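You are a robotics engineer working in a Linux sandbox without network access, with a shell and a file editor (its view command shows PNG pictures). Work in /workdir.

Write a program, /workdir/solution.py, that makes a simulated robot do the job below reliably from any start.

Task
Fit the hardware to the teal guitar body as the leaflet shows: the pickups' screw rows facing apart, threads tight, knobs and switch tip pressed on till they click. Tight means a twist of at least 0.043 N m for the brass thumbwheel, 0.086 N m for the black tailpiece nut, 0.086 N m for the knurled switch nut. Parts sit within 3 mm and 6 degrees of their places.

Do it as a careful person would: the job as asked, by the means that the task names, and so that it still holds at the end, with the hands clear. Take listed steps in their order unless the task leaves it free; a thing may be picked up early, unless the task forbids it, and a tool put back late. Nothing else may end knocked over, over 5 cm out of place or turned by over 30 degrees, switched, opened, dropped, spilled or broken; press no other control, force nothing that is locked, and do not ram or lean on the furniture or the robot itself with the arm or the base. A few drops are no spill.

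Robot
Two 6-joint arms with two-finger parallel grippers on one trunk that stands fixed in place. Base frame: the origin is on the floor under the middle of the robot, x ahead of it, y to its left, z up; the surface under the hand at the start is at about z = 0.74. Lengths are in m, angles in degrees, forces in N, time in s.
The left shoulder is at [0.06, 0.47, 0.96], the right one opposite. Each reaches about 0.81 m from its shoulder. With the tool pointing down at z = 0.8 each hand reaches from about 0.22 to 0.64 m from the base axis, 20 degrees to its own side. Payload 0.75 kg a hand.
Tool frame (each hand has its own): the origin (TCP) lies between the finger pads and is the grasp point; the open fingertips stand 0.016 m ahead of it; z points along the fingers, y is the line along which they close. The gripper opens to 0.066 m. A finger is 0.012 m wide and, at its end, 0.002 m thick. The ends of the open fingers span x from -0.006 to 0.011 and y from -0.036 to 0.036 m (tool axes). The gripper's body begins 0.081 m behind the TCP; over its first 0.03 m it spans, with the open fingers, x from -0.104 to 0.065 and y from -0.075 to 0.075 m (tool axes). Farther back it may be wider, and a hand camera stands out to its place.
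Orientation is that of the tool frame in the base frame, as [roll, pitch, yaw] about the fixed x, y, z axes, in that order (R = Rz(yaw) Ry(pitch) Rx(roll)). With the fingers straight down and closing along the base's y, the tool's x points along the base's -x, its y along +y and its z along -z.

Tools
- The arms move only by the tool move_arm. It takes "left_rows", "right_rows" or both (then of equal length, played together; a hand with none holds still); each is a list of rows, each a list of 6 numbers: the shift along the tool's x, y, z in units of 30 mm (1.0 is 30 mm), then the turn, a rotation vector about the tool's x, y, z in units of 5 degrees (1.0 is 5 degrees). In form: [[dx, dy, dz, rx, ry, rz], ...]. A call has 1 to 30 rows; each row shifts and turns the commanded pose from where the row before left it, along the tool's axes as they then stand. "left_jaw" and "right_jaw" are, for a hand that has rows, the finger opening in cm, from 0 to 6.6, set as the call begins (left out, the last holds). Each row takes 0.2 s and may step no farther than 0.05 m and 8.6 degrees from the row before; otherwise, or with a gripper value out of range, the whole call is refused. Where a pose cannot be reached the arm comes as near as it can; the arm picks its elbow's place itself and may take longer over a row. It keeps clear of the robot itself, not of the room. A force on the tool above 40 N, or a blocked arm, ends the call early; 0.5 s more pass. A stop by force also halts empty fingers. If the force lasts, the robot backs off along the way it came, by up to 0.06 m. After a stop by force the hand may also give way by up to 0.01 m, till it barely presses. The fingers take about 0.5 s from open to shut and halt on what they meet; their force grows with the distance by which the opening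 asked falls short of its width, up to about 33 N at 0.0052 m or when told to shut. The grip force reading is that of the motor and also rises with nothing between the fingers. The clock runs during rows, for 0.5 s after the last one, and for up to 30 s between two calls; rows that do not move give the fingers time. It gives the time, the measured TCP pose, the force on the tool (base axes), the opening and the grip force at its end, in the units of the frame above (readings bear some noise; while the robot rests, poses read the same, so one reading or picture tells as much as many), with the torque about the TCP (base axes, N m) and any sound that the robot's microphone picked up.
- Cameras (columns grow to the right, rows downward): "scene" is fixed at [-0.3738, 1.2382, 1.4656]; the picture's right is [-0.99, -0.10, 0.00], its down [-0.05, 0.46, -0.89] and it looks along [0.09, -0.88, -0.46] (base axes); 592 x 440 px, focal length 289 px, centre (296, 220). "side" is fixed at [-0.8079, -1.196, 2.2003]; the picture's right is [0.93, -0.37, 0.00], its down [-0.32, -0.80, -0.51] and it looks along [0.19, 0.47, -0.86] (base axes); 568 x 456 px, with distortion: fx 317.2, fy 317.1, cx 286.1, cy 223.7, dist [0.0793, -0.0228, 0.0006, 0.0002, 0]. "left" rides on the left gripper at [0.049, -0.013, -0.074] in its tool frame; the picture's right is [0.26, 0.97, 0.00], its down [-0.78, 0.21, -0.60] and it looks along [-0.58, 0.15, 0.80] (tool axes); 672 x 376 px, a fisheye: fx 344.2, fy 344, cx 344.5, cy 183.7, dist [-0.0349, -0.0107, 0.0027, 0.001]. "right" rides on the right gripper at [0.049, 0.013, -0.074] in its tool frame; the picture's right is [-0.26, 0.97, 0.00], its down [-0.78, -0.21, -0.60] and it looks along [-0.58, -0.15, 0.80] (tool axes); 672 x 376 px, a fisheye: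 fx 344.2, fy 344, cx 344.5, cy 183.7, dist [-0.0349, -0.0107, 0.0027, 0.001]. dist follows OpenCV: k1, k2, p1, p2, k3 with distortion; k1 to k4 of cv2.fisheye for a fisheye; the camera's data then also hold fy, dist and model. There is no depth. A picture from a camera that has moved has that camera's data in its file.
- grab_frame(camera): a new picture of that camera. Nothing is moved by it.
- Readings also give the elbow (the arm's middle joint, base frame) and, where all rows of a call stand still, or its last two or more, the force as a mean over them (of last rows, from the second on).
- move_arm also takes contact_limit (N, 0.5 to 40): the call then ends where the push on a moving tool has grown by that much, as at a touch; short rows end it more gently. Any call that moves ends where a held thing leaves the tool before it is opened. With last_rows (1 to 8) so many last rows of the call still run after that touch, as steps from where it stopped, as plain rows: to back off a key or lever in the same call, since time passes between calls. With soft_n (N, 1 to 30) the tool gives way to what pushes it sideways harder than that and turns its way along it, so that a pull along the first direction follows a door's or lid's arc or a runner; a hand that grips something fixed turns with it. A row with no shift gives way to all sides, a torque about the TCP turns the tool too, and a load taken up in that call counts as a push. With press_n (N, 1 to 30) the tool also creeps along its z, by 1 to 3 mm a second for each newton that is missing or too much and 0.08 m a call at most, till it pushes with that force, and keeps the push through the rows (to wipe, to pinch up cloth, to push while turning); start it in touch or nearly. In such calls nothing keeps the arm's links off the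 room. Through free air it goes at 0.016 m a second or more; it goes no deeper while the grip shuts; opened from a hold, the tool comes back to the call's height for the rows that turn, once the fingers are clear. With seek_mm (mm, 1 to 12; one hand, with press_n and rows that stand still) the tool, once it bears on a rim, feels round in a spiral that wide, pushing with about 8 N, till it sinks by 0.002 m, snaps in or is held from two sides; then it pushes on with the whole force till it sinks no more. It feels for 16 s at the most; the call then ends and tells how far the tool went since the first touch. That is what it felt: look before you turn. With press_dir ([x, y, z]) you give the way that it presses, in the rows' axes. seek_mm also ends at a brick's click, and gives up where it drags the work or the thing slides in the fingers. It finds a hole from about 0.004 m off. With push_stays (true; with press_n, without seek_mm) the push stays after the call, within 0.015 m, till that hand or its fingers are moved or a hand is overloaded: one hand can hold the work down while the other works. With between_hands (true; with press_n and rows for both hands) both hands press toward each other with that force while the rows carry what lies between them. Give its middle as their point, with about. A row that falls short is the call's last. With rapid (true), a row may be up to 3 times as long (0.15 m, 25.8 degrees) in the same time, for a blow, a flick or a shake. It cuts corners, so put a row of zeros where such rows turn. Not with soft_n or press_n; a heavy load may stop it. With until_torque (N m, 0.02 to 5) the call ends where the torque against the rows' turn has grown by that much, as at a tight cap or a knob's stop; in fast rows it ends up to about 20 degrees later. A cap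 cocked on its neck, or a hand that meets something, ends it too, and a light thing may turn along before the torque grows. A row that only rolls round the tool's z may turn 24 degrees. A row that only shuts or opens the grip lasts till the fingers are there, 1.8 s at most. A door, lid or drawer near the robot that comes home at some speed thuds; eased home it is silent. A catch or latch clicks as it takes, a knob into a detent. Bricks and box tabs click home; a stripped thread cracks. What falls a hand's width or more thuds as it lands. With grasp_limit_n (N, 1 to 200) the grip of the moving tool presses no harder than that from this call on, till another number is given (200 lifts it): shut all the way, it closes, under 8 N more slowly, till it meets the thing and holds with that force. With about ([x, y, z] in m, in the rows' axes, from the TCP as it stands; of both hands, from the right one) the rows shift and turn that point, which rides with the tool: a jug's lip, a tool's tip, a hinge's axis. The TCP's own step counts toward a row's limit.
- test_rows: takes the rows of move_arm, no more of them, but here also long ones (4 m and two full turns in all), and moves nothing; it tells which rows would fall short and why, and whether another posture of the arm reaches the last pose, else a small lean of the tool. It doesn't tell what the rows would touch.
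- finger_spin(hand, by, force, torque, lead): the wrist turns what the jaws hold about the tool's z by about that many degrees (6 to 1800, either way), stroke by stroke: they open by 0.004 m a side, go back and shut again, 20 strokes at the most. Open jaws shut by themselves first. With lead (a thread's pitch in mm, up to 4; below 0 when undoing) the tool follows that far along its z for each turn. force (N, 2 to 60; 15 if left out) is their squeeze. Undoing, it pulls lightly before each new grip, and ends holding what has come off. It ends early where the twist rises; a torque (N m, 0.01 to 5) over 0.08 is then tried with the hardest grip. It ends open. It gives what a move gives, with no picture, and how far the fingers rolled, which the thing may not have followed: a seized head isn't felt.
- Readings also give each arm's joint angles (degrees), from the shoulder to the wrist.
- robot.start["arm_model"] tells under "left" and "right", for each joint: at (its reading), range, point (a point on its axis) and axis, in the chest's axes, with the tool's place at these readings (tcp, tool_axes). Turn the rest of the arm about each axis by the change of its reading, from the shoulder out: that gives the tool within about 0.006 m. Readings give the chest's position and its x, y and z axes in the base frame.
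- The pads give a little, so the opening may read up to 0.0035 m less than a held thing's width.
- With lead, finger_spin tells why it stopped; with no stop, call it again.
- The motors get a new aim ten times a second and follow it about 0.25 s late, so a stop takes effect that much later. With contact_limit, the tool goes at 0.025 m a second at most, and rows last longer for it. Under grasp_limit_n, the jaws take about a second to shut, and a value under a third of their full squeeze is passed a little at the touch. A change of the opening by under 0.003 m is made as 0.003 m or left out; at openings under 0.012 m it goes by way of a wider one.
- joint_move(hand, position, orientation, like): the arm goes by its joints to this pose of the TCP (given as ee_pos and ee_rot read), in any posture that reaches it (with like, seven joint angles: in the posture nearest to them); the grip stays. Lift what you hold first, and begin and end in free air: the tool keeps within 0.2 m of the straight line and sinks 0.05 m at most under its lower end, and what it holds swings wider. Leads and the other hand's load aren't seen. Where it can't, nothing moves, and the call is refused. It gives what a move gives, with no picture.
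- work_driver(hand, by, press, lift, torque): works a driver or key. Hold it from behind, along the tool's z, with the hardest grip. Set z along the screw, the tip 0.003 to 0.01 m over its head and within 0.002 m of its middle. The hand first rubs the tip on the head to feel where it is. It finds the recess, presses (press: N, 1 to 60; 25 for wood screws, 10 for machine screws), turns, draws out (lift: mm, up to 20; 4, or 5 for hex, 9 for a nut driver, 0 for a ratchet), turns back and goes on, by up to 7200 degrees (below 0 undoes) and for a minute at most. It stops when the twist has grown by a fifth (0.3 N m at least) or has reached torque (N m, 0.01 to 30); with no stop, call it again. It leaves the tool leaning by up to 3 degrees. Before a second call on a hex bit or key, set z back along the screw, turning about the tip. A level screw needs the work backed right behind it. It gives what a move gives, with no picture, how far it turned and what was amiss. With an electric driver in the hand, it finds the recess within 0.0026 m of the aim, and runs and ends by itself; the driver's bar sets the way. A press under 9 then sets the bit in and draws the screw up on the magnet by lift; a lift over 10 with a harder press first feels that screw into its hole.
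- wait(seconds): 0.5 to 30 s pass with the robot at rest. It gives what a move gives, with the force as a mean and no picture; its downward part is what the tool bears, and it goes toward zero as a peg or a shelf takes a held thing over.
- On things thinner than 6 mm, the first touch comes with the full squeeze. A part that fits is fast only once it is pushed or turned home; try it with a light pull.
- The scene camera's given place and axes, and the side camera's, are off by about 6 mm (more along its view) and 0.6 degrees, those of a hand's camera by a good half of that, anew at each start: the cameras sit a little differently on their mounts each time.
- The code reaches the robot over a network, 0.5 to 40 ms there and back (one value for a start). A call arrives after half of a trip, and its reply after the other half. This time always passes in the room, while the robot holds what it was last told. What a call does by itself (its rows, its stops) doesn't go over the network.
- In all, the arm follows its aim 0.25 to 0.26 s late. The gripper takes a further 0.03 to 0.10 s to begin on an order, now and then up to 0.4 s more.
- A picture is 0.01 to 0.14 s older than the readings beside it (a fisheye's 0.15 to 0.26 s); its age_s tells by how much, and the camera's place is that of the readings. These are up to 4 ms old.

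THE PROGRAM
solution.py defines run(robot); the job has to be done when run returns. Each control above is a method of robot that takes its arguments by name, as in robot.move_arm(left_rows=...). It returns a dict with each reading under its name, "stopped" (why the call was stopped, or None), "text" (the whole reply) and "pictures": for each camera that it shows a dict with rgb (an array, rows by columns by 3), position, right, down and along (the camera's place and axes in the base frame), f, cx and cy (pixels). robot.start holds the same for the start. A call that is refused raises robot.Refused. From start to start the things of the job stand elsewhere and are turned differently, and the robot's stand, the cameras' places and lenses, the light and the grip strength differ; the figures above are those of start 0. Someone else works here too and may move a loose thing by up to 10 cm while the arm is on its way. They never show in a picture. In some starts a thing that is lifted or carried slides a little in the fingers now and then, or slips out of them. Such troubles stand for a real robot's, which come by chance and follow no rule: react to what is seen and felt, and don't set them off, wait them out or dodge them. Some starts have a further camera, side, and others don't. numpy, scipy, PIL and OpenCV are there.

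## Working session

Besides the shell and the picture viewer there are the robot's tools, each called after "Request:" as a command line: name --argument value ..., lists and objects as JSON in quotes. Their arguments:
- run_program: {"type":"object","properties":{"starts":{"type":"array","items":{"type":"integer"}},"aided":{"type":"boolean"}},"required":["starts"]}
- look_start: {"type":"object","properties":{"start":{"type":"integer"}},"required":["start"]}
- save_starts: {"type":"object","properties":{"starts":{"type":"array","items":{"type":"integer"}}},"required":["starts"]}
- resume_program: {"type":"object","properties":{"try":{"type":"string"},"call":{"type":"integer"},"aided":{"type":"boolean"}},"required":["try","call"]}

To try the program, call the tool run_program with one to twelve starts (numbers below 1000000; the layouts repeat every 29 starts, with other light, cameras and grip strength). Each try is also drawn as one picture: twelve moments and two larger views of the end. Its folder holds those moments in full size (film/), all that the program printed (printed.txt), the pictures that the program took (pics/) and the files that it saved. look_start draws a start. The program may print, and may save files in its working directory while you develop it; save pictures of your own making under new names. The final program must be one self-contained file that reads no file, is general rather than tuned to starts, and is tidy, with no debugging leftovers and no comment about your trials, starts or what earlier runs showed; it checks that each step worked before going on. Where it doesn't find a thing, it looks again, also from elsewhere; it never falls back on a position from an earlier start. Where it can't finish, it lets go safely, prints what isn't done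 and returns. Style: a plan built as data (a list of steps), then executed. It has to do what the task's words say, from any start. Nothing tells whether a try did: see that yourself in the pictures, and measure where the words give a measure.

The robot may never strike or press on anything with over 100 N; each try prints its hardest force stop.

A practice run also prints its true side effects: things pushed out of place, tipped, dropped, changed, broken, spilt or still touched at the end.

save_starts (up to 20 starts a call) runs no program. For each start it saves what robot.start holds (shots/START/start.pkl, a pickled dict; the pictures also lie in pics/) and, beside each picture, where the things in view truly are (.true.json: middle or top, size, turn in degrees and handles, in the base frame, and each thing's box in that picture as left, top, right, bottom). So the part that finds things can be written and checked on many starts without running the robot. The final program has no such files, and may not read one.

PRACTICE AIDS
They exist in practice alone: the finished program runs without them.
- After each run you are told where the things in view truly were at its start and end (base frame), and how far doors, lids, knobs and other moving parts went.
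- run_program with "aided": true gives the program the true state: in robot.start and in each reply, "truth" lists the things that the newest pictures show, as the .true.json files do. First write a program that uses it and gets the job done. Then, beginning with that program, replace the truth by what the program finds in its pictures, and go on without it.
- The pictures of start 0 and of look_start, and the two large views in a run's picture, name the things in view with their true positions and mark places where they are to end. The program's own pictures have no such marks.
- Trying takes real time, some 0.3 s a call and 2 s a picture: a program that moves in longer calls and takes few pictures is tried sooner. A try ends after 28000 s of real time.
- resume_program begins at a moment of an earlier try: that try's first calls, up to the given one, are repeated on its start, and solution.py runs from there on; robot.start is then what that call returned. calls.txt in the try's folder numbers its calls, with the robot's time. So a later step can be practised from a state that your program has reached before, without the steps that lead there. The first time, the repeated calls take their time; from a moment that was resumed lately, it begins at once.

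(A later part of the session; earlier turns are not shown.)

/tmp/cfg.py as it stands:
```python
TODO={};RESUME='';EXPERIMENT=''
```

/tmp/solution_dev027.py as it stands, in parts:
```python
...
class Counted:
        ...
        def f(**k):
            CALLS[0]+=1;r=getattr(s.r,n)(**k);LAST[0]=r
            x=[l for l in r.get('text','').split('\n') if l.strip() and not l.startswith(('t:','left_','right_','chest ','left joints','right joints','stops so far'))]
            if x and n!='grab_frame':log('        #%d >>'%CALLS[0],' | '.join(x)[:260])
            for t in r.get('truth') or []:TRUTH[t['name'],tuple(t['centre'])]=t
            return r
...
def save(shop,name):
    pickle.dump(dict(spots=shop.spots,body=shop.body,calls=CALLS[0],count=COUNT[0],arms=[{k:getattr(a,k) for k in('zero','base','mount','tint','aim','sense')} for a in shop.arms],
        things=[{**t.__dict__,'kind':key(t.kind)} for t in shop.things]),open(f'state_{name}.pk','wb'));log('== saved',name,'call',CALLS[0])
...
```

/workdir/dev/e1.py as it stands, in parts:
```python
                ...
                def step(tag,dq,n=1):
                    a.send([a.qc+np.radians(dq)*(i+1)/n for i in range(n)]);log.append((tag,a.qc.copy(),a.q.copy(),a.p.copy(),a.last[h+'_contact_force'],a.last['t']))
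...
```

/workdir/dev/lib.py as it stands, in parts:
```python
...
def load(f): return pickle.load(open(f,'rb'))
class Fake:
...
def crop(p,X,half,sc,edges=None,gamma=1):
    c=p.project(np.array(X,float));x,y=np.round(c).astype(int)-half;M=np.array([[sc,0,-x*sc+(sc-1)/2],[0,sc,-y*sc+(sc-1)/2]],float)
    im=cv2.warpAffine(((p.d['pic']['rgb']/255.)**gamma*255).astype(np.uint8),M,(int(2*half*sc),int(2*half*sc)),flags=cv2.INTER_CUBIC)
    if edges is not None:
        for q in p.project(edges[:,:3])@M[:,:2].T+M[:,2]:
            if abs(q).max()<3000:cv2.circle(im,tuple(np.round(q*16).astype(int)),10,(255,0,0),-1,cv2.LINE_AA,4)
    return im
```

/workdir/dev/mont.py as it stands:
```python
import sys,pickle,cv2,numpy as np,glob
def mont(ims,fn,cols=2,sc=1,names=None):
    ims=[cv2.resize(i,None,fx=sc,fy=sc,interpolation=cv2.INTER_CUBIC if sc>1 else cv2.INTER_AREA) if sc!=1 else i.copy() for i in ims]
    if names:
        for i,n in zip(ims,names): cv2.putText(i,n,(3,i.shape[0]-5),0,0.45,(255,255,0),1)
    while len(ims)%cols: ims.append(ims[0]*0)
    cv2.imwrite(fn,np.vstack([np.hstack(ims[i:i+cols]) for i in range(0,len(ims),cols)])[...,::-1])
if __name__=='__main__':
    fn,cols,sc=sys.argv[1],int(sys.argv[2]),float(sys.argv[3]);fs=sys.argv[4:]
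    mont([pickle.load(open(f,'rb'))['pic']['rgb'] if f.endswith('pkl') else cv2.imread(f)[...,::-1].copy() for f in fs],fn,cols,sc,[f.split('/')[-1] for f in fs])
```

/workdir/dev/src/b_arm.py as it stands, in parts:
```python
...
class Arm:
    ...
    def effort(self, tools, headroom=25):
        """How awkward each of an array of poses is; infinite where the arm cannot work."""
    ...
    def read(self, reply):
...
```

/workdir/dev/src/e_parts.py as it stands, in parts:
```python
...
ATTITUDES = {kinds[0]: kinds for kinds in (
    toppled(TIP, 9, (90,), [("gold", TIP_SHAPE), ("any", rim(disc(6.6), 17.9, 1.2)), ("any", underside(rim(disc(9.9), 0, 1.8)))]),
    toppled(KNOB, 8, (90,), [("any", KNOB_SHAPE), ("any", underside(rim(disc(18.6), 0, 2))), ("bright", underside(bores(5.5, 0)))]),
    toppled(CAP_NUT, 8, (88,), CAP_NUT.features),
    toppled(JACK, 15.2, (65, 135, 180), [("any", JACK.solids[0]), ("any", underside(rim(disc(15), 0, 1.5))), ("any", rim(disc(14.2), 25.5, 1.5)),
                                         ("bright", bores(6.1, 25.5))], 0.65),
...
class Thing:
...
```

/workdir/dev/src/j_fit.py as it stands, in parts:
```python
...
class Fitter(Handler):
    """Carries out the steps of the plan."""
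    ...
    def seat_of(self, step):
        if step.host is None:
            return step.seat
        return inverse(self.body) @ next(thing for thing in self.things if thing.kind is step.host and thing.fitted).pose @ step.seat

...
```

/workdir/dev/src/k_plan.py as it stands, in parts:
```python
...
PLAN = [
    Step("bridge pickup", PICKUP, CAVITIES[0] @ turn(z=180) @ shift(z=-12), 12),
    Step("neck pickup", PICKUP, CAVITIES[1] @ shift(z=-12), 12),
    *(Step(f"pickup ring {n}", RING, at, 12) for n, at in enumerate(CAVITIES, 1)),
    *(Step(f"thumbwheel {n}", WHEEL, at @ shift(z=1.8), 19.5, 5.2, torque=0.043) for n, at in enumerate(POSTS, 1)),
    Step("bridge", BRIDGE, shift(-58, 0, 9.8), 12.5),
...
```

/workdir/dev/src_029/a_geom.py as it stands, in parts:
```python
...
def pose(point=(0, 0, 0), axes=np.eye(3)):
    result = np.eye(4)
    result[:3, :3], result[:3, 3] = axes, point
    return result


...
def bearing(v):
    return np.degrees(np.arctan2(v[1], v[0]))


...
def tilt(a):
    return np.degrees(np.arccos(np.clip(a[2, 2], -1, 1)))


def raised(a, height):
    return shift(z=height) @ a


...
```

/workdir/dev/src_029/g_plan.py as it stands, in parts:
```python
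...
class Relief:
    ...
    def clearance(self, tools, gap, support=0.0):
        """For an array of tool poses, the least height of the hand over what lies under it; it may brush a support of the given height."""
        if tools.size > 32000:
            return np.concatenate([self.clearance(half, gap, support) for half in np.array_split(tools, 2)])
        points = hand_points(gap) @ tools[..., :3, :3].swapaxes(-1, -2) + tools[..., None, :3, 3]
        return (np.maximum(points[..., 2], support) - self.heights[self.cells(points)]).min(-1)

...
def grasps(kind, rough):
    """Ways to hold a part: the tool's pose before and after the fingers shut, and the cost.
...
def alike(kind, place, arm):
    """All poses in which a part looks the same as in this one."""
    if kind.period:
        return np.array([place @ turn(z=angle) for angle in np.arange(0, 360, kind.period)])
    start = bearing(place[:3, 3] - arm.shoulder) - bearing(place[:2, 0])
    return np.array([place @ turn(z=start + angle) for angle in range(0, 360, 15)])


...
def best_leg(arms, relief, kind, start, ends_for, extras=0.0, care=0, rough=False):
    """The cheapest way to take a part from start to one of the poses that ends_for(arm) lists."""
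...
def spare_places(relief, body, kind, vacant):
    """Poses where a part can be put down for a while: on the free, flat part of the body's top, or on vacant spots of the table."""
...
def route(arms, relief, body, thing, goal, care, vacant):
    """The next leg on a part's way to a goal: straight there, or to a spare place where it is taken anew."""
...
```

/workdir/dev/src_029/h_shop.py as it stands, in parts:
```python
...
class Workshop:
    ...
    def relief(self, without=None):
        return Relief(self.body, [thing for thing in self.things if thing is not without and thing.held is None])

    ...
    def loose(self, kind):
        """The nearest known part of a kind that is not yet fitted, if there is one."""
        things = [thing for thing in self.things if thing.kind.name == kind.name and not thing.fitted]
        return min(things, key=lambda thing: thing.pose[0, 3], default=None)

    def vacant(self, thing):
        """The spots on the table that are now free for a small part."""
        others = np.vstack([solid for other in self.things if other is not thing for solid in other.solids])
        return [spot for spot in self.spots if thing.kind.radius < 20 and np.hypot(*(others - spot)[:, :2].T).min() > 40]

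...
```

```bash
cd /workdir; grep -h "  identify" runs/02[4-9]_*/log.txt | sed -E 's/ +/ /g' | awk '{n="";for(i=2;i<=NF;i++){if($i ~ /^[0-9]\.[0-9][0-9]$/){print n, $i;break};n=n" "$i}}' | sort | awk '{k=$0;sub(/ [0-9.]+$/,"",k);a[k]=a[k]" "$NF}END{for(k in a)print k":"a[k]}' | sort
cat > /tmp/nr.py <<'E'
exec(open('/workdir/dev/lib.py').read())
key=lambda k:k.name if not k.righted else key(k.righted[0])+'L'
KINDS_={key(k):k for k in [*globals().copy().values(),*sum(ATTITUDES.values(),[])] if isinstance(k,Kind)}
def shop_of(f):
    st=load('/workdir/runs/010_start0/001l_cal.pkl')['read'];s=Fitter(Fake(st),[x.kind for x in PLAN]);d=load(f)
    s.body=d['body'];s.spots=d.get('spots',[])
    for a,v in zip(s.arms,d['arms']):a.__dict__.update(v)
    s.things=[Thing(**{**t,'kind':KINDS_[t['kind']]}) for t in d['things']];return s
def plan(s,i,t=None):
    import time;step=PLAN[i];t=t or s.loose(step.kind);w='%s (%.0f,%.0f) %.0f: '%(key(t.kind),*t.pose[:2,3],bearing(t.pose[:2,0]));t0=time.time()
    try:
        for n in range(7):
            leg=route(s.arms,s.relief(t),s.body,t,raised(s.body@s.seat_of(step),step.floor),step.care,s.vacant(t));G=leg.start@leg.approach;e=leg.ends[leg.end];E=e@leg.grasp
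            w+='%s%s%.0f>%.0f(%.0f) '%(leg.arm.name[0].upper(),'*'*(not np.allclose(leg.grasp,leg.approach)),180-tilt(G),(180-tilt(E))*np.sign(-E[2,0]),leg.cost);t.pose=e;t.aboard=e[2,3]>770
            if leg.last and t.kind.righted:t.pose=e@t.kind.righted[1];t.kind=t.kind.righted[0]
            elif leg.last:break
    except Trouble:w+='FAIL'
    return w+' %.0fs'%(time.time()-t0)
if __name__=='__main__':
  for r,n,i in(('134',18,19),('142',7,8),('142',10,11),('117',11,12)):
    s=shop_of(f'runs/029_start{r}/state_{n}.pk');print(r,[(key(t.kind),*t.pose[:2,3].round()) for t in s.things if not t.fitted]);print(plan(s,i))
E
python3 /tmp/nr.py
```

```text
 bridge 0: 0.95
 knob 0: 0.54 0.55 0.56 0.57 0.58 0.59 0.59 0.59 0.59 0.61 0.61 0.62 0.62 0.63 0.63 0.63 0.63 0.63 0.64 0.64 0.64 0.65 0.65 0.66 0.66 0.66 0.69 0.69
 output jack 1: 0.36 0.44
 output jack 3: 0.59 0.77
 pickup 0: 0.68 0.69 0.71 0.82
 switch tip 1: 0.89 0.89 0.90 0.90 0.90 0.91 0.91 0.91 0.92 0.93 0.95
 tailpiece 0: 0.86 0.89
 tailpiece 1: 0.49 0.63 0.63
 tailpiece nut 0: 0.77 0.78 0.80 0.81 0.81 0.86 0.86
 tailpiece nut 1: 0.79
134 [('leaflet', np.float64(685.0), np.float64(31.0)), ('switch tipL', np.float64(686.0), np.float64(-318.0))]
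switch tipL (686,-318) -131: FAIL 10s
142 [('leaflet', np.float64(703.0), np.float64(107.0)), ('control panel', np.float64(385.0), np.float64(-162.0)), ('pickguard', np.float64(563.0), np.float64(-185.0)), ('switch plate', np.float64(550.0), np.float64(-320.0)), ('output jack', np.float64(298.0), np.float64(-262.0)), ('switch nut', np.float64(323.0), np.float64(-360.0)), ('tailpiece nut', np.float64(656.0), np.float64(-64.0)), ('tailpiece nut', np.float64(672.0), np.float64(-343.0)), ('switch tipL', np.float64(704.0), np.float64(-301.0)), ('knob', np.float64(496.0), np.float64(-356.0)), ('knob', np.float64(336.0), np.float64(-325.0)), ('knob', np.float64(415.0), np.float64(-257.0)), ('knob', np.float64(466.0), np.float64(-238.0))]
tailpiece nut (656,-64) -0: FAIL 5s
142 [('leaflet', np.float64(703.0), np.float64(107.0)), ('control panel', np.float64(385.0), np.float64(-162.0)), ('pickguard', np.float64(563.0), np.float64(-185.0)), ('switch plate', np.float64(550.0), np.float64(-320.0)), ('switch nut', np.float64(323.0), np.float64(-360.0)), ('switch tipL', np.float64(704.0), np.float64(-301.0)), ('knob', np.float64(496.0), np.float64(-356.0)), ('knob', np.float64(336.0), np.float64(-325.0)), ('knob', np.float64(415.0), np.float64(-257.0)), ('knob', np.float64(466.0), np.float64(-238.0))]
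control panel (385,-162) 81: R34>-34(18) L12>-12(3)  2s
117 [('leaflet', np.float64(667.0), np.float64(57.0)), ('pickguard', np.float64(575.0), np.float64(-231.0)), ('switch plate', np.float64(447.0), np.float64(-279.0)), ('switch nut', np.float64(695.0), np.float64(-326.0)), ('switch tipL', np.float64(413.0), np.float64(-408.0)), ('knob', np.float64(375.0), np.float64(-303.0)), ('knob', np.float64(687.0), np.float64(-281.0)), ('knob', np.float64(514.0), np.float64(-282.0)), ('knob', np.float64(248.0), np.float64(14.0))]
knob (248,14) 0: L0>0(0)  0s
```

```bash
cd /workdir; cat > /tmp/nr2.py <<'E'
exec(open('/tmp/nr.py').read().split("if __name__")[0])
for r,n,i in(('134',18,19),('142',7,8)):
    s=shop_of(f'runs/029_start{r}/state_{n}.pk');t=s.loose(PLAN[i].kind);R=s.relief(t);k=t.kind;print(r,s.body[:2,3],bearing(s.body[:2,0]),'vacant',len(s.vacant(t)),'stops',len(spare_places(R,s.body,k,s.vacant(t))))
    for rough in(False,True):
      ap,ho,co=grasps(k,rough);arm=s.arms[1];T=alike(k,t.pose,arm)[:,None]@ap
      e=arm.effort(T);ok=np.isfinite(e);c=R.clearance(T[ok],k.width+8+4*rough) if ok.any() else []
      print(rough,T.shape,ok.sum(),np.sort(c)[-8:],[round(180-tilt(x)) for x in T[ok][np.argsort(c)[-8:]]] if ok.any() else'')
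    if k.righted:
      righted,frame=k.righted;places=spare_places(R,s.body,righted,s.vacant(t));goal=raised(s.body@s.seat_of(PLAN[i]),3)
      on=[best_leg(s.arms,R,righted,p,lambda arm:alike(righted,goal,arm),care=2.5).cost for p in places];print(np.round(on))
      stops=spare_places(R,s.body,k,s.vacant(t));print(np.unique(np.array(stops)[:,:3,3].round(),axis=0))
E
python3 /tmp/nr2.py
```

```text
134 [443.89  32.87] -88.87621523167489 vacant 17 stops 265
False (1, 30, 4, 4) 6 [-16.37  -2.27   1.     1.     1.     1.  ] [48, 42, 35, 35, 42, 48]
True (1, 1050, 4, 4) 197 [2.71 2.71 2.71 3.03 3.03 3.03 3.03 3.03] [45, 45, 45, 50, 50, 50, 50, 50]
[16. inf inf  4.  2.  5. inf 10. inf inf inf  7. inf  2.  7.  2.  2.  3. 14.  2.  2. 13.  2.  5. 22.  2. 23. inf inf inf  4.  2. 16.  2. inf  2.  2. inf inf inf inf inf  2.  2.  2.  2.  2.  2.  5.
  2.  2.  2.  2.]
[[ 281.  414.  740.]
 [ 286.  314.  740.]
 [ 315. -314.  740.]
 [ 369.  317.  740.]
 [ 373.  167.  787.]
 [ 373.  176.  787.]
 [ 374. -443.  740.]
 [ 374.  419.  740.]
 [ 376.   23.  787.]
 [ 416. -295.  740.]
 [ 420. -252.  740.]
 [ 436. -479.  740.]
 [ 463.  195.  787.]
 [ 463.  204.  787.]
 [ 465. -364.  740.]
 [ 467. -441.  740.]
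 [ 478. -309.  740.]
 [ 501. -227.  740.]
 [ 508.  196.  787.]
 [ 509.  115.  787.]
 [ 510.   61.  787.]
 [ 510.   70.  787.]
 [ 511.    7.  787.]
 [ 511.   25.  787.]
 [ 511.   43.  787.]
 [ 512.  -11.  787.]
 [ 512.   -2.  787.]
 [ 516.  362.  740.]
 [ 521.  -47.  787.]
 [ 521.  -38.  787.]
 [ 522.  -56.  787.]
 [ 666. -490.  740.]
 [ 668. -438.  740.]
 [ 685. -318.  740.]]
142 [460.66 120.3 ] -90.58311353128052 vacant 9 stops 47
False (24, 15, 4, 4) 0 [] 
True (24, 75, 4, 4) 25 [-15.83 -12.36  -9.6   -9.6   -5.47  -4.19  -2.95  -2.55] [50, 45, 45, 45, 45, 48, 48, 43]
```

```bash
cd /workdir; ls runs/029_start142/film | head -20; python3 - <<'E'
from PIL import Image
import glob
fs=sorted(glob.glob('/workdir/runs/029_start142/film/*'));print([Image.open(f).size for f in fs[:3]])
a=Image.open('/workdir/start0/pics/000_scene.png');print(a.size)
a.crop((140,110,340,310)).resize((1000,1000),Image.BICUBIC).save('/workdir/pics/a.png')
E
```

```text
00_0s.png
01_56s.png
02_98s.png
03_196s.png
04_316s.png
05_533s.png
06_749s.png
07_1036s.png
08_1301s.png
09_1613s.png
10_1890s.png
11_2225s.png
[(640, 400), (640, 400), (640, 400)]
(592, 440)
```

View /workdir/pics/a.png

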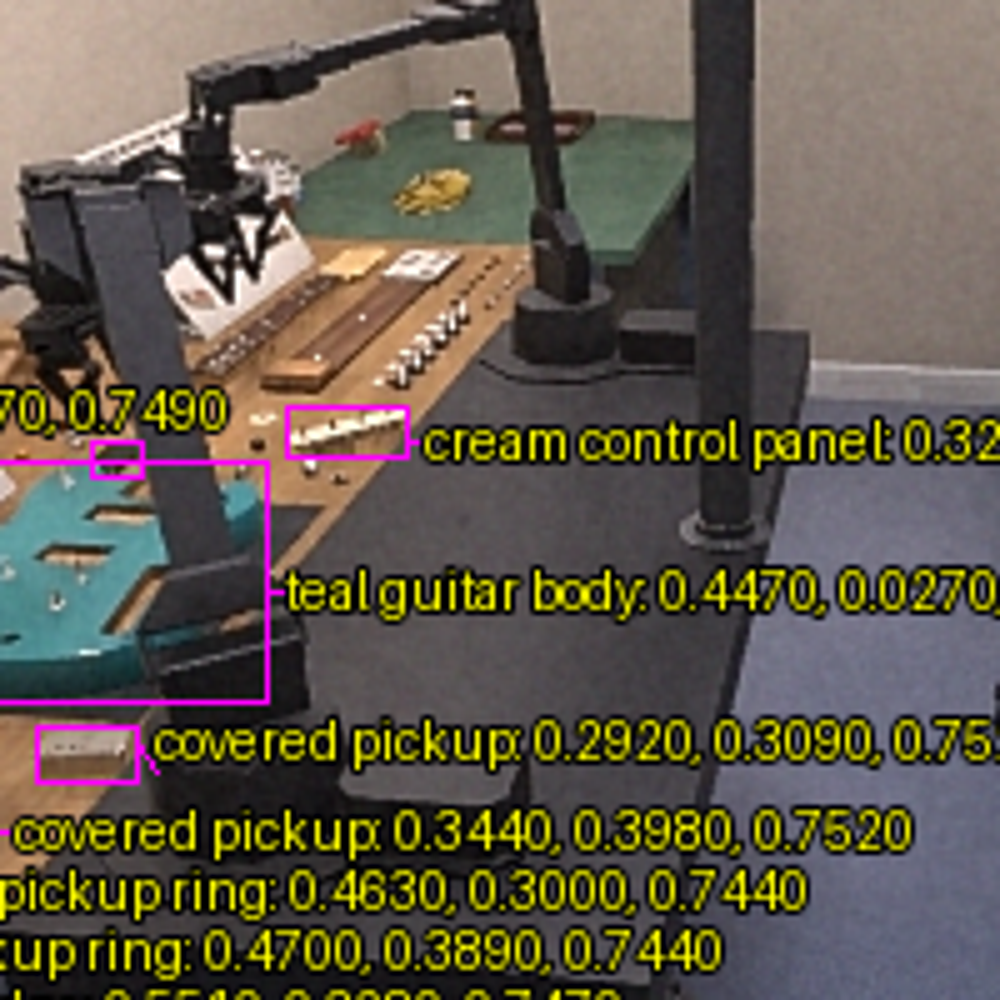

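```bash
cd /workdir; ls; wc -l dev/src/*.py; cat dev/go.sh; cat dev/mk.sh; cat dev/x7.py; cat dev/hooks.py
```

```text
dev
pics
runs
shots
solution.py
start0
    92 dev/src/a_geom.py
   268 dev/src/b_arm.py
   230 dev/src/c_vision.py
   126 dev/src/d_body.py
   170 dev/src/e_parts.py
   110 dev/src/f_search.py
   188 dev/src/g_plan.py
   244 dev/src/h_shop.py
   198 dev/src/i_hands.py
   260 dev/src/j_fit.py
    60 dev/src/k_plan.py
  1946 total
#!/bin/bash
# go.sh TODO-dict [resume-file] [experiment]
cd /workdir; echo "TODO=$1;RESUME='$2';EXPERIMENT='$3'" > /tmp/cfg.py; dev/mk.sh dev/hooks.py /tmp/cfg.py dev/x7.py
#!/bin/bash
cd /workdir; cat dev/src/*.py "$@" > solution.py; python3 -c "import ast;ast.parse(open('solution.py').read())"
import traceback
def drop(s,step,lean,axis):
    """Takes a part, tilts it and lets it fall; then looks at it from several sides."""
    thing=s.loose(step.kind);k=thing.kind
    leg=best_leg(s.arms,s.relief(thing),k,thing.pose,lambda arm:alike(k,raised(thing.pose,60),arm))
    arm=leg.arm;s.take_turn(arm)
    seen=nearest_alike(k,s.inspect(arm,thing,leg.start@leg.approach),leg.start);s.pick(thing,leg,seen)
    spot=min(s.vacant(thing) or [seen[:3,3]],key=lambda p:np.linalg.norm(p-[400,-330*arm.side,740])) if k.radius<20 else seen[:3,3]
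    here=arm.tool;best=None
    for a in (lean,lean-8,lean-16):
      for h in range(0,360,30):
        for sg in (1,-1):
            t=tool_pose(spot*[1,1,0]+[0,0,TABLE+k.height/2+16+lean*.35],h)@(turn(y=sg*a) if axis=='y' else turn(x=sg*a));e=arm.effort(t)
            if np.isfinite(e) and (best is None or e<best[0]):best=(e,t)
      if best:break
    arm.travel(best[1],s.hang(thing),rest=1);arm.set_jaw(k.width+14,6);thing.pose,thing.held=arm.tool@thing.held,None
    log('  dropped',k.name,state(arm));s.free_hand();s.robot.wait(seconds=4)
    def truth():return [(t['centre'],t['tilt']) for t in LAST[0].get('truth') or [] if t['name'].endswith(k.name.split()[-1])]
    for attempt in range(4):
        try:
            s.things.remove(thing);thing=s.find(k,[thing.pose]);log('  found',key(thing.kind),thing.pose[:3,3],truth())
            arm,place=s.bring(thing,PLAN[11].seat@step.seat if step.host else step.seat,step);log('  BROUGHT',truth());s.free_hand(thing);s.look(arm);log('  after',truth());thing.fitted=True;return
        except Trouble as e:log('TROUBLE',e,truth());s.free_hand(thing)
def run(robot):
    s=Fitter(Counted(robot),[x.kind for x in PLAN]);n=int(os.getcwd().split('start')[-1])
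    todo=TODO.get(n,range(len(PLAN)))
    if RESUME:restore(s,'/workdir/runs/'+RESUME);s.arms[0].anchor();s.arms[1].anchor();log('== saved stock')
    else:s.calibrate();s.take_stock();save(s,'stock')
    fails=[]
    for i in todo:
        if isinstance(i,tuple):
            log('DROP',i)
            try:drop(s,PLAN[i[0]],*i[1:])
            except Exception as e:
                log('FAILED',i,traceback.format_exc())
                try:s.free_hand()
                except Exception:pass
                for t in s.things:t.held=None
            continue
        st=PLAN[i];log('STEP',i,st.title,'t%.0f'%s.busy.reply['t'])
        try:
            s.carry_out(st)
        except Exception as e:
            log('FAILED',i,e if isinstance(e,(Trouble,Hopeless)) else traceback.format_exc());fails.append(i)
            try:s.free_hand()
            except Exception:pass
            for t in s.things:t.held=None
            if len(fails)>2:break
        log('  truth',truth_of(s,st.kind.name.split()[-1]));save(s,i)
    for a in s.arms:a.park()
    log('END fails',fails,'t%.0f'%LAST[0].get('t',0))


import pickle,time,os
np.set_printoptions(precision=2,suppress=True,linewidth=200)
TRUTH={};COUNT=[0];LOG=open('log.txt','w',buffering=1);CALLS=[0];LAST=[None]
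def key(k): return k.name if not k.righted else key(k.righted[0])+'L'
def log(*a): print(*a,file=LOG)
class Counted:
    def __init__(s,robot): s.r=robot;s.start=robot.start;s.Refused=robot.Refused;LAST[0]=robot.start
    def __getattr__(s,n):
        def f(**k):
            CALLS[0]+=1;r=getattr(s.r,n)(**k);LAST[0]=r
            x=[l for l in r.get('text','').split('\n') if l.strip() and not l.startswith(('t:','left_','right_','chest ','left joints','right joints','stops so far'))]
            if x and n!='grab_frame':log('        #%d >>'%CALLS[0],' | '.join(x)[:260])
            for t in r.get('truth') or []:TRUTH[t['name'],tuple(t['centre'])]=t
            return r
        return f
def keep(p,tag=''):
    COUNT[0]+=1;arm=p.arm;g=LAST[0];p.n=COUNT[0]
    pickle.dump(dict(pic=g['pictures'][arm.name],truth=g.get('truth'),hand=arm.name,read={k:v for k,v in arm.reply.items() if k not in('pictures','truth')},zero=arm.zero,base=arm.base,mount=arm.mount,tint=arm.tint),open(f'{COUNT[0]:03d}{arm.name[0]}.pkl','wb'))
def state(a):
    r=a.reply;x=''
    return 't%.0f #%d gap %.1f ff %.0f F %s %s'%(r['t'],CALLS[0],a.gap,r[a.name+'_finger_force'],np.round(r[a.name+'_contact_force']),' '.join(x).replace('\n','; ')[:200])
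def note(tag,p,kind,T,f,axes=None):
    e=offset(T,f.pose)
    if axes is not None:R=axes[:3,:3].T@T[:3,:3];e=np.r_[R@e[:3],R@e[3:]]
    log('    %s p%d'%(tag,p.n),kind.name,e.round(1),'%d/%d'%(f.matched,f.seen))
    pickle.dump((key(kind),f.pose,p.arm.base.copy()),open(f'{p.n:03d}_{tag[:3]}.fit','wb'))
def truth_of(shop,word):
    T=LAST[0].get('truth') or [];b=[t for t in T if 'body' in t['name']]
    B=shift(b[0]['centre'][0]*1000,b[0]['centre'][1]*1000,TOP)@turn(z=b[0]['yaw']) if b else shop.body
    return [(apply(inverse(B),np.array(t['centre'])*1000).round().tolist(),[round(z*1000-TOP) for z in t['foot_top_z']],t['yaw'],t['tilt']) for t in T if t['name'].endswith(word) and t['centre'][2]>.77]
KINDS_={key(k):k for k in [*globals().copy().values(),*sum(ATTITUDES.values(),[])] if isinstance(k,Kind)}
def save(shop,name):
    pickle.dump(dict(spots=shop.spots,body=shop.body,calls=CALLS[0],count=COUNT[0],arms=[{k:getattr(a,k) for k in('zero','base','mount','tint','aim','sense')} for a in shop.arms],
        things=[{**t.__dict__,'kind':key(t.kind)} for t in shop.things]),open(f'state_{name}.pk','wb'));log('== saved',name,'call',CALLS[0])
def restore(shop,f):
    d=pickle.load(open(f,'rb'));shop.body=d['body'];shop.spots=d.get('spots',[]);CALLS[0]=d['calls'];COUNT[0]=d['count']
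    for a,v in zip(shop.arms,d['arms']):a.__dict__.update(v)
    shop.things=[Thing(**{**t,'kind':KINDS_[t['kind']]}) for t in d['things']]
TRACE=open('trace.txt','w',buffering=1);_send=Arm.send
def traced(self,aims,jaw=None,free=True,**o):
    a0=self.aim;r=_send(self,aims,jaw,free,**o)
    print('#%d'%CALLS[0],self.name[0],len(aims),jaw,{k:v for k,v in o.items() if k!='press_dir'},'from',a0,'to',aims[-1] if len(aims) else '','q',self.joints,'felt',self.felt_aim(),'new',self.aim,'xyz',self.tool[:3,3],'F',np.round(self.reply[self.name+'_contact_force']),file=TRACE)
    return r
Arm.send=traced
```

```bash
cd /workdir; cat dev/src/a_geom.py dev/src/b_arm.py
```

```text
"""Fits the hardware to the teal guitar body in the order of the leaflet.

Lengths are in millimetres, angles in degrees, poses are 4x4 matrices.
"""
import contextlib
import functools
import itertools
from dataclasses import dataclass

import cv2
import numpy as np
from scipy import ndimage
from scipy.optimize import least_squares
from scipy.spatial.transform import Rotation

TABLE = 740.0
UP = np.array([0.0, 0.0, 1.0])


class Trouble(Exception):
    """A step did not work out; it may on another try."""


class Hopeless(Exception):
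    """The job cannot be finished."""


# ---------------------------------------------------------------- poses

def pose(point=(0, 0, 0), axes=np.eye(3)):
    result = np.eye(4)
    result[:3, :3], result[:3, 3] = axes, point
    return result


def shift(x=0.0, y=0.0, z=0.0):
    return pose((x, y, z))


def turn(x=0.0, y=0.0, z=0.0):
    return pose(axes=cv2.Rodrigues(np.radians(np.array([x, y, z], float)))[0])


def nudge(six):
    return shift(*six[:3]) @ turn(*six[3:])


def inverse(a):
    return pose(-a[:3, :3].T @ a[:3, 3], a[:3, :3].T)


def offset(a, b):
    """Shift and rotation vector that lead from a to b, in the axes of a."""
    step = inverse(a) @ b
    return np.r_[step[:3, 3], Rotation.from_matrix(step[:3, :3]).as_rotvec(degrees=True)]


def apply(a, points):
    return np.asarray(points, float) @ a[:3, :3].T + a[:3, 3]


def unit(v):
    return v / (np.linalg.norm(v, axis=-1, keepdims=True) + 1e-12)


def bearing(v):
    return np.degrees(np.arctan2(v[1], v[0]))


def wrap(angle, period=360.0):
    return (angle + period / 2) % period - period / 2


def apart(a, b):
    """Horizontal distance between two poses."""
    return np.hypot(*(a[:2, 3] - b[:2, 3]))


def tilt(a):
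    return np.degrees(np.arccos(np.clip(a[2, 2], -1, 1)))


def raised(a, height):
    return shift(z=height) @ a


def tool_pose(point, heading, lean=0.0, toward=None):
    """Fingers down, camera looking along heading, the tips swung by lean toward a bearing."""
    toward = heading if toward is None else toward
    return shift(*point) @ turn(z=toward) @ turn(y=-lean) @ turn(z=heading - toward) @ turn(y=180)


# ---------------------------------------------------------------- arms

JOINT_RANGE = np.array([[-100, 100], [-95, 68], [15, 172], [-100, 100], [18, 120], [-165, 165]])
UPPER_ARM, FOREARM, HAND = np.array([59.55, 0.0, 300.0]), 300.0, 199.8
GIVE = np.array([0.32, 0.53, 0.32, 0.6, 0.82, 0.74])    # degrees per N m
REACH = 596.0
DECK = np.array([140.0, 831.0])     # x and z of the front edge of the robot's own deck
HULL = np.array([[3, 28, -66, 94], [3, -28, -66, 94], [-105, 0, -128, 60], [0, 0, -200, 40]])    # balls on the hand that keep off it
FINGERTIP = 16.0
OPEN = 66.0
CRUISE = 836.0


class Arm:
    """One arm: its kinematics, its calibration and its soft, sticky joints."""

    def __init__(self, robot, name):
        self.robot, self.name = robot, name
        self.side = -1 if name == "left" else 1
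        self.shoulder = np.array([60.0, -470.0 * self.side, 960.0])
        self.zero = np.zeros(6)
        self.base = np.zeros(3)
        self.tint = np.ones(3)
        along = unit(np.array([-0.578, -0.154 * self.side, 0.801]))
        right = unit(np.array([-0.2588 * self.side, 0.9659, 0.0]))
        down = unit(np.cross(along, right))
        self.mount = pose((49, 13 * self.side, -74), np.c_[np.cross(down, along), down, along])
        self.clicked = False
        self.balks = []     # poses that the tool failed to get to
        self.read(robot.start)
        self.sense = np.zeros(6)
        self.aim = self.felt_aim()

    def links(self, q):
        upper = shift(*self.shoulder) @ turn(z=self.side * q[0]) @ turn(y=q[1])
        fore = upper @ shift(*UPPER_ARM) @ turn(y=q[2])
        wrist = fore @ shift(z=FOREARM) @ turn(z=self.side * q[3])
        return upper, fore, wrist, wrist @ turn(y=q[4]) @ turn(z=self.side * q[5]) @ shift(z=HAND)

    def forward(self, q):
        return self.links(q)[3]

    def backward(self, tool):
        """Joint angles for a pose or an array of poses, and the distance from shoulder to wrist that it needs."""
        wrist = tool[..., :3, 3] - HAND * tool[..., :3, 2] - self.shoulder
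        span, upper = np.linalg.norm(wrist, axis=-1), np.linalg.norm(UPPER_ARM)
        bend = np.arccos(np.clip((span ** 2 - upper ** 2 - FOREARM ** 2) / (2 * upper * FOREARM), -1, 0.9995))
        swing = np.arctan2(wrist[..., 1], wrist[..., 0])
        rise = np.arccos(wrist[..., 2] / span) - np.arctan2(FOREARM * np.sin(bend), upper + FOREARM * np.cos(bend))
        kink = np.arctan2(UPPER_ARM[0], UPPER_ARM[2])
        across = np.stack([-np.sin(swing), np.cos(swing), 0 * swing], -1)
        ahead = np.stack([np.cos(swing) * np.sin(rise + bend), np.sin(swing) * np.sin(rise + bend), np.cos(rise + bend)], -1)
        rest = np.stack([np.cross(across, ahead), across, ahead], -2) @ tool[..., :3, :3]
        angles = [self.side * swing, rise - kink, bend + kink, self.side * np.arctan2(rest[..., 1, 2], rest[..., 0, 2]),
                  np.arccos(np.clip(rest[..., 2, 2], -1, 1)), self.side * np.arctan2(rest[..., 2, 1], -rest[..., 2, 0])]
        return np.degrees(np.stack(angles, -1)), span

    def solve(self, tool):
        """Motor angles that truly put the tool at a pose."""
        q, span = self.backward(shift(*-self.base) @ tool)
        return q - self.zero, span

    def effort(self, tools, headroom=25):
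        """How awkward each of an array of poses is; infinite where the arm cannot work."""
        q, span = self.solve(tools)
        span = np.maximum(span, self.solve(raised(tools, headroom))[1])
        lean = np.degrees(np.arccos(np.clip(-tools[..., 2, 2], -1, 1)))
        cost = (lean / 20) ** 2 + (np.maximum(span - 565, 0) / 20) ** 2 + 0.6 * (q[..., 5] / 160) ** 2
        able = (span < REACH) & (lean < 52) & (q > JOINT_RANGE[:, 0]).all(-1) & (q < JOINT_RANGE[:, 1]).all(-1)
        ahead, over = (tools[..., axis, :3] @ HULL[:, :3].T + tools[..., axis, 3:] - edge for axis, edge in zip((0, 2), DECK))
        able &= (np.hypot(np.maximum(ahead, 0), np.maximum(over, 0)) > HULL[:, 3]).all(-1) & (ahead[..., -1] > HULL[-1, 3])
        for balk in self.balks:
            cost = cost + 6 * (abs(tools - balk)[..., :3, :] < [0.15, 0.15, 0.15, 8]).all((-1, -2))
        return np.where(able, cost, np.inf)

    def correct(self, joints, reading):
        return shift(*self.base) @ self.forward(joints + self.zero) @ inverse(self.forward(joints)) @ reading

    def read(self, reply):
        self.reply = reply
        axes = Rotation.from_euler("xyz", reply[self.name + "_ee_rot"], degrees=True).as_matrix()
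        self.reading = pose(np.array(reply[self.name + "_ee_pos"]) * 1000, axes)
        self.joints = np.delete(np.array(reply[self.name + "_joint angles"], float), 2)
        finer = self.backward(self.reading)[0]
        if abs(finer - self.joints).max() < 0.25:
            self.joints = (finer + self.joints) / 2
        self.gap = reply[self.name + "_finger_gap"] * 1000
        self.clicked |= any(sound in reply.get("text", "") for sound in ("snap", "click"))
        return reply

    @property
    def tool(self):
        return self.correct(self.joints, self.reading)

    @property
    def push(self):
        return self.reply[self.name + "_contact_force"][2]

    def slopes(self, q):
        """Shift and turn of the tool, in the base's axes, for a degree of each joint."""
        upper, fore, wrist, tool = self.links(q)
        axes = np.array([self.side * UP, upper[:3, 1], fore[:3, 1], self.side * wrist[:3, 2], wrist[:3, 1], self.side * tool[:3, 2]])
        pivots = np.array([link[:3, 3] for link in (upper, upper, fore, wrist, wrist, wrist)])
        return np.c_[np.radians(np.cross(axes, tool[:3, 3] - pivots)), axes].T

    def weight(self, q):
        """The torque that the arm's weight puts on each joint."""
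        upper, fore, wrist, tool = self.links(q)
        masses = [(0.8, apply(upper, UPPER_ARM * 0.65)), (0.75, apply(fore, [0, 0, 165])), (1.1, apply(tool, [0, 0, -110]))]
        load = np.zeros(6)
        for joint, link, axis in ((1, upper, upper[:3, 1]), (2, fore, fore[:3, 1]), (3, wrist, self.side * wrist[:3, 2]),
                                  (4, wrist, wrist[:3, 1])):
            lever = sum(mass * (centre - link[:3, 3]) for mass, centre in masses[min(joint - 1, 2):])
            load[joint] = 0.00981 * (axis[1] * lever[0] - axis[0] * lever[1])
        return load

    def slack(self, q):
        """How far each joint sags under the arm's weight, and how far it sticks."""
        load = self.weight(q)
        return load * [0, 0.16, 0.085, 0.4, 0.2, 0], [0.19, 0.36, 0.47, 0.17, 0.22, 0.2] + abs(load) * [0, 0.088, 0, 0, 0, 0]

    def torques(self):
        """What each motor gives beyond holding the arm up."""
        force = np.array(self.reply.get(self.name + "_mean force", self.reply[self.name + "_contact_force"]))
        moment = self.reply[self.name + "_moment"] - np.cross(HAND / 1000 * self.reading[:3, 2], force)
        torques = -np.r_[np.degrees(force) / 1000, moment] @ self.slopes(self.joints)
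        return torques + self.weight(self.joints) * [0, 0.076, 0.041, 0, 0, 0]

    def felt_aim(self):
        return self.joints - self.slack(self.joints)[0] + self.torques() * GIVE

    def play(self, rows, **options):
        try:
            return self.read(self.robot.move_arm(**{self.name + "_rows": rows}, **options))["stopped"]
        except self.robot.Refused as refusal:
            return f"refused: {refusal}"

    def rows(self, first, last):
        """The rows that lead from one set of joint aims to another."""
        step, swing = offset(self.forward(first), self.forward(last)), abs(last - first)
        if swing[5] < 23 and not swing[:5].any() or max(np.linalg.norm(step[:3]) / 48, np.linalg.norm(step[3:]) / 8.5, swing.max() / 12) < 1:
            return [(step / [30, 30, 30, 5, 5, 5]).round(7).tolist()]
        return self.rows(first, (first + last) / 2) + self.rows((first + last) / 2, last)

    def send(self, aims, jaw=None, free=True, **options):
        """Plays a list of joint aims; returns the reason if the robot stopped early."""
        rows, start = [], self.joints
        for aim in aims:
            rows += self.rows(self.aim, aim)
            self.sense = np.where(abs(aim - self.aim) > 0.01, np.sign(aim - self.aim), self.sense)
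            self.aim = aim
        if jaw is not None:
            options[self.name + "_jaw"] = float(np.clip(jaw, 0, OPEN)) / 10
        for first in range(0, len(rows), 30):
            stopped = self.play(rows[first:first + 30], **options)
            if stopped:
                self.anchor()
                return stopped
        sag, stick = self.slack(self.joints)
        lead, moved = self.aim + sag - self.joints, self.joints - start
        if free:
            slid = (moved * self.sense > 0.25) & (lead * self.sense > 0)
            lead = np.clip(np.where(slid, (lead + self.sense * stick) / 2, lead), -stick, stick)
        self.aim = self.joints - sag + lead + [0.12, 0.15, 0.5, 0.3, 0.35, 0.1] * (self.torques() * GIVE - lead)
        return None

    def anchor(self):
        """Rests a moment and finds the motors' aims anew from their torques."""
        self.play([[0] * 6] * 3)
        self.aim = self.felt_aim()

    def bear(self, force, rows=6):
        """Pushes straight down with a force, without letting the hand tip; 0 lets up again."""
        sag, stick = self.slack(self.joints)
        torques = -force * np.degrees(self.slopes(self.joints)[2]) / 1000
        goal = self.joints - sag + torques * GIVE + np.clip(torques, -1, 1) * stick
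        return self.send(list(np.linspace(self.aim, goal, rows + 1)[1:]), free=False)

    def follow(self, path, jaw=None, rest=0, **options):
        """Leads the joints along a list of motor angles, making up for sag and stiction."""
        last, aims = self.joints, [self.aim]
        for q in path:
            sag, stick = self.slack(q)
            held = np.clip(aims[-1], q - sag - stick, q - sag + stick)
            aim = np.where(abs(q - last) > 0.03, q - sag + np.sign(q - last) * stick, held)
            aim[2] = max(aim[2], 13.0)
            aims.append(aim)
            last = q
        return self.send(aims[1:] + aims[-1:] * rest, jaw, **options)

    def shifted(self, way):
        return self.backward(shift(*way) @ self.forward(self.aim))[0]

    def steer(self, way, rows=2, **options):
        """A fine move. The command is only shifted, never turned, since the robot takes turns in coarse steps."""
        slopes, (sag, stick) = self.slopes(self.joints), self.slack(self.joints)
        lead, shares = self.aim + sag - self.joints, np.linalg.pinv(slopes, 1e-4)[:, :3]

        def misfit(command):
            beyond = np.outer([1, -1], lead + shares @ command) - stick
            outcome = slopes @ ([0.06, -0.06] @ np.logaddexp(0, beyond / 0.06))
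            return np.r_[(outcome - np.r_[way, 0, 0, 0]) * [1, 1, 0.45, 0.4, 0.4, 0.4], 0.02 * (command - way)]

        outward = np.r_[unit((self.reading[:3, 3] - self.shoulder)[:2]), 0]
        starts = [way + across * outward + down * UP for across in (-2, 2) for down in (0, 8 * np.sign(way[2]))]
        command = min((least_squares(misfit, start, max_nfev=12) for start in starts), key=lambda result: result.cost).x
        return self.send([self.shifted(command * (row + 1) / rows) for row in range(rows)], **options)

    def line(self, start, goal, step):
        """Motor angles along a straight line of the tool's point."""
        first, last = self.solve(start)[0], self.solve(goal)[0]
        way = goal[:3, 3] - start[:3, 3]
        count = int(max(np.linalg.norm(way) / step, abs(last - first)[3:].sum() / 7.5)) + 1
        return [self.solve(pose(start[:3, 3] + way * share, self.forward(first + (last - first) * share + self.zero)[:3, :3]))[0]
                for share in np.linspace(0, 1, count + 1)[1:]]

    def move(self, *goals, step=20.0, **options):
        poses = [self.tool, *goals]
        return self.follow([q for a, b in zip(poses, poses[1:]) for q in self.line(a, b, step)], **options)

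    def miss(self, goal):
        return goal[:3, 3] - self.tool[:3, 3]

    def settle(self, goal, across=0.4, height=1.5, tries=4):
        """Steers until the tool's point is at a pose within the given margins, unless something is in the way below."""
        lost = 0.0
        for _ in range(tries):
            way = self.miss(goal)
            if np.hypot(*way[:2]) < across and abs(way[2]) < height or lost > 11:
                break
            if self.steer(way, rows=max(2, int(np.linalg.norm(way) / 3))):
                break
            log('      steer', -self.miss(goal).round(2))  # dev
            lost = lost - self.miss(goal)[2] if self.miss(goal)[2] < 0.6 * min(way[2], -2) else 0.0

    def within_reach(self, tool):
        """The same point, with the tool leaning more if the wrist could not get there."""
        toward = bearing(tool[:3, 3] - self.shoulder)
        swing = turn(z=toward) @ turn(y=-1) @ turn(z=-toward)
        for _ in range(50):
            if self.solve(tool)[1] < REACH:
                break
            tool = pose(tool[:3, 3], (swing @ tool)[:3, :3])
        return tool

    def travel(self, goal, hang=FINGERTIP, **options):
        """Up, across and down to a pose; hang is how far the fingers or their load reach below the tool's point."""
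        here, level = self.tool, CRUISE + hang
        via = [self.within_reach(raised(a, level - a[2, 3])) for a in (here, goal) if a[2, 3] < level - 3]
        path = [q for a, b in zip([here] + via, via + [goal]) for q in self.line(a, b, 14 if apart(a, b) < 5 else 32)]
        stopped = self.follow(path, **options)
        if stopped:
            raise Trouble(f"the {self.name} arm was stopped on its way: {stopped}")

    def park(self):
        spot = tool_pose((300, -430 * self.side, 930), 0)
        if apart(self.tool, spot) > 15:
            self.travel(spot)

    def set_jaw(self, gap, rows=2, **options):
        self.send([self.aim] * rows, gap, **options)

    def roll(self, angle, wait, pace=22, **options):
        """Turns the last joint alone by pace a row, after some rows at rest that give the fingers time."""
        angles = np.linspace(self.aim[5], angle, int(abs(angle - self.aim[5]) / pace) + 2)[1:]
        return self.send([self.aim] * wait + [np.r_[self.aim[:5], each] for each in angles], **options)
```

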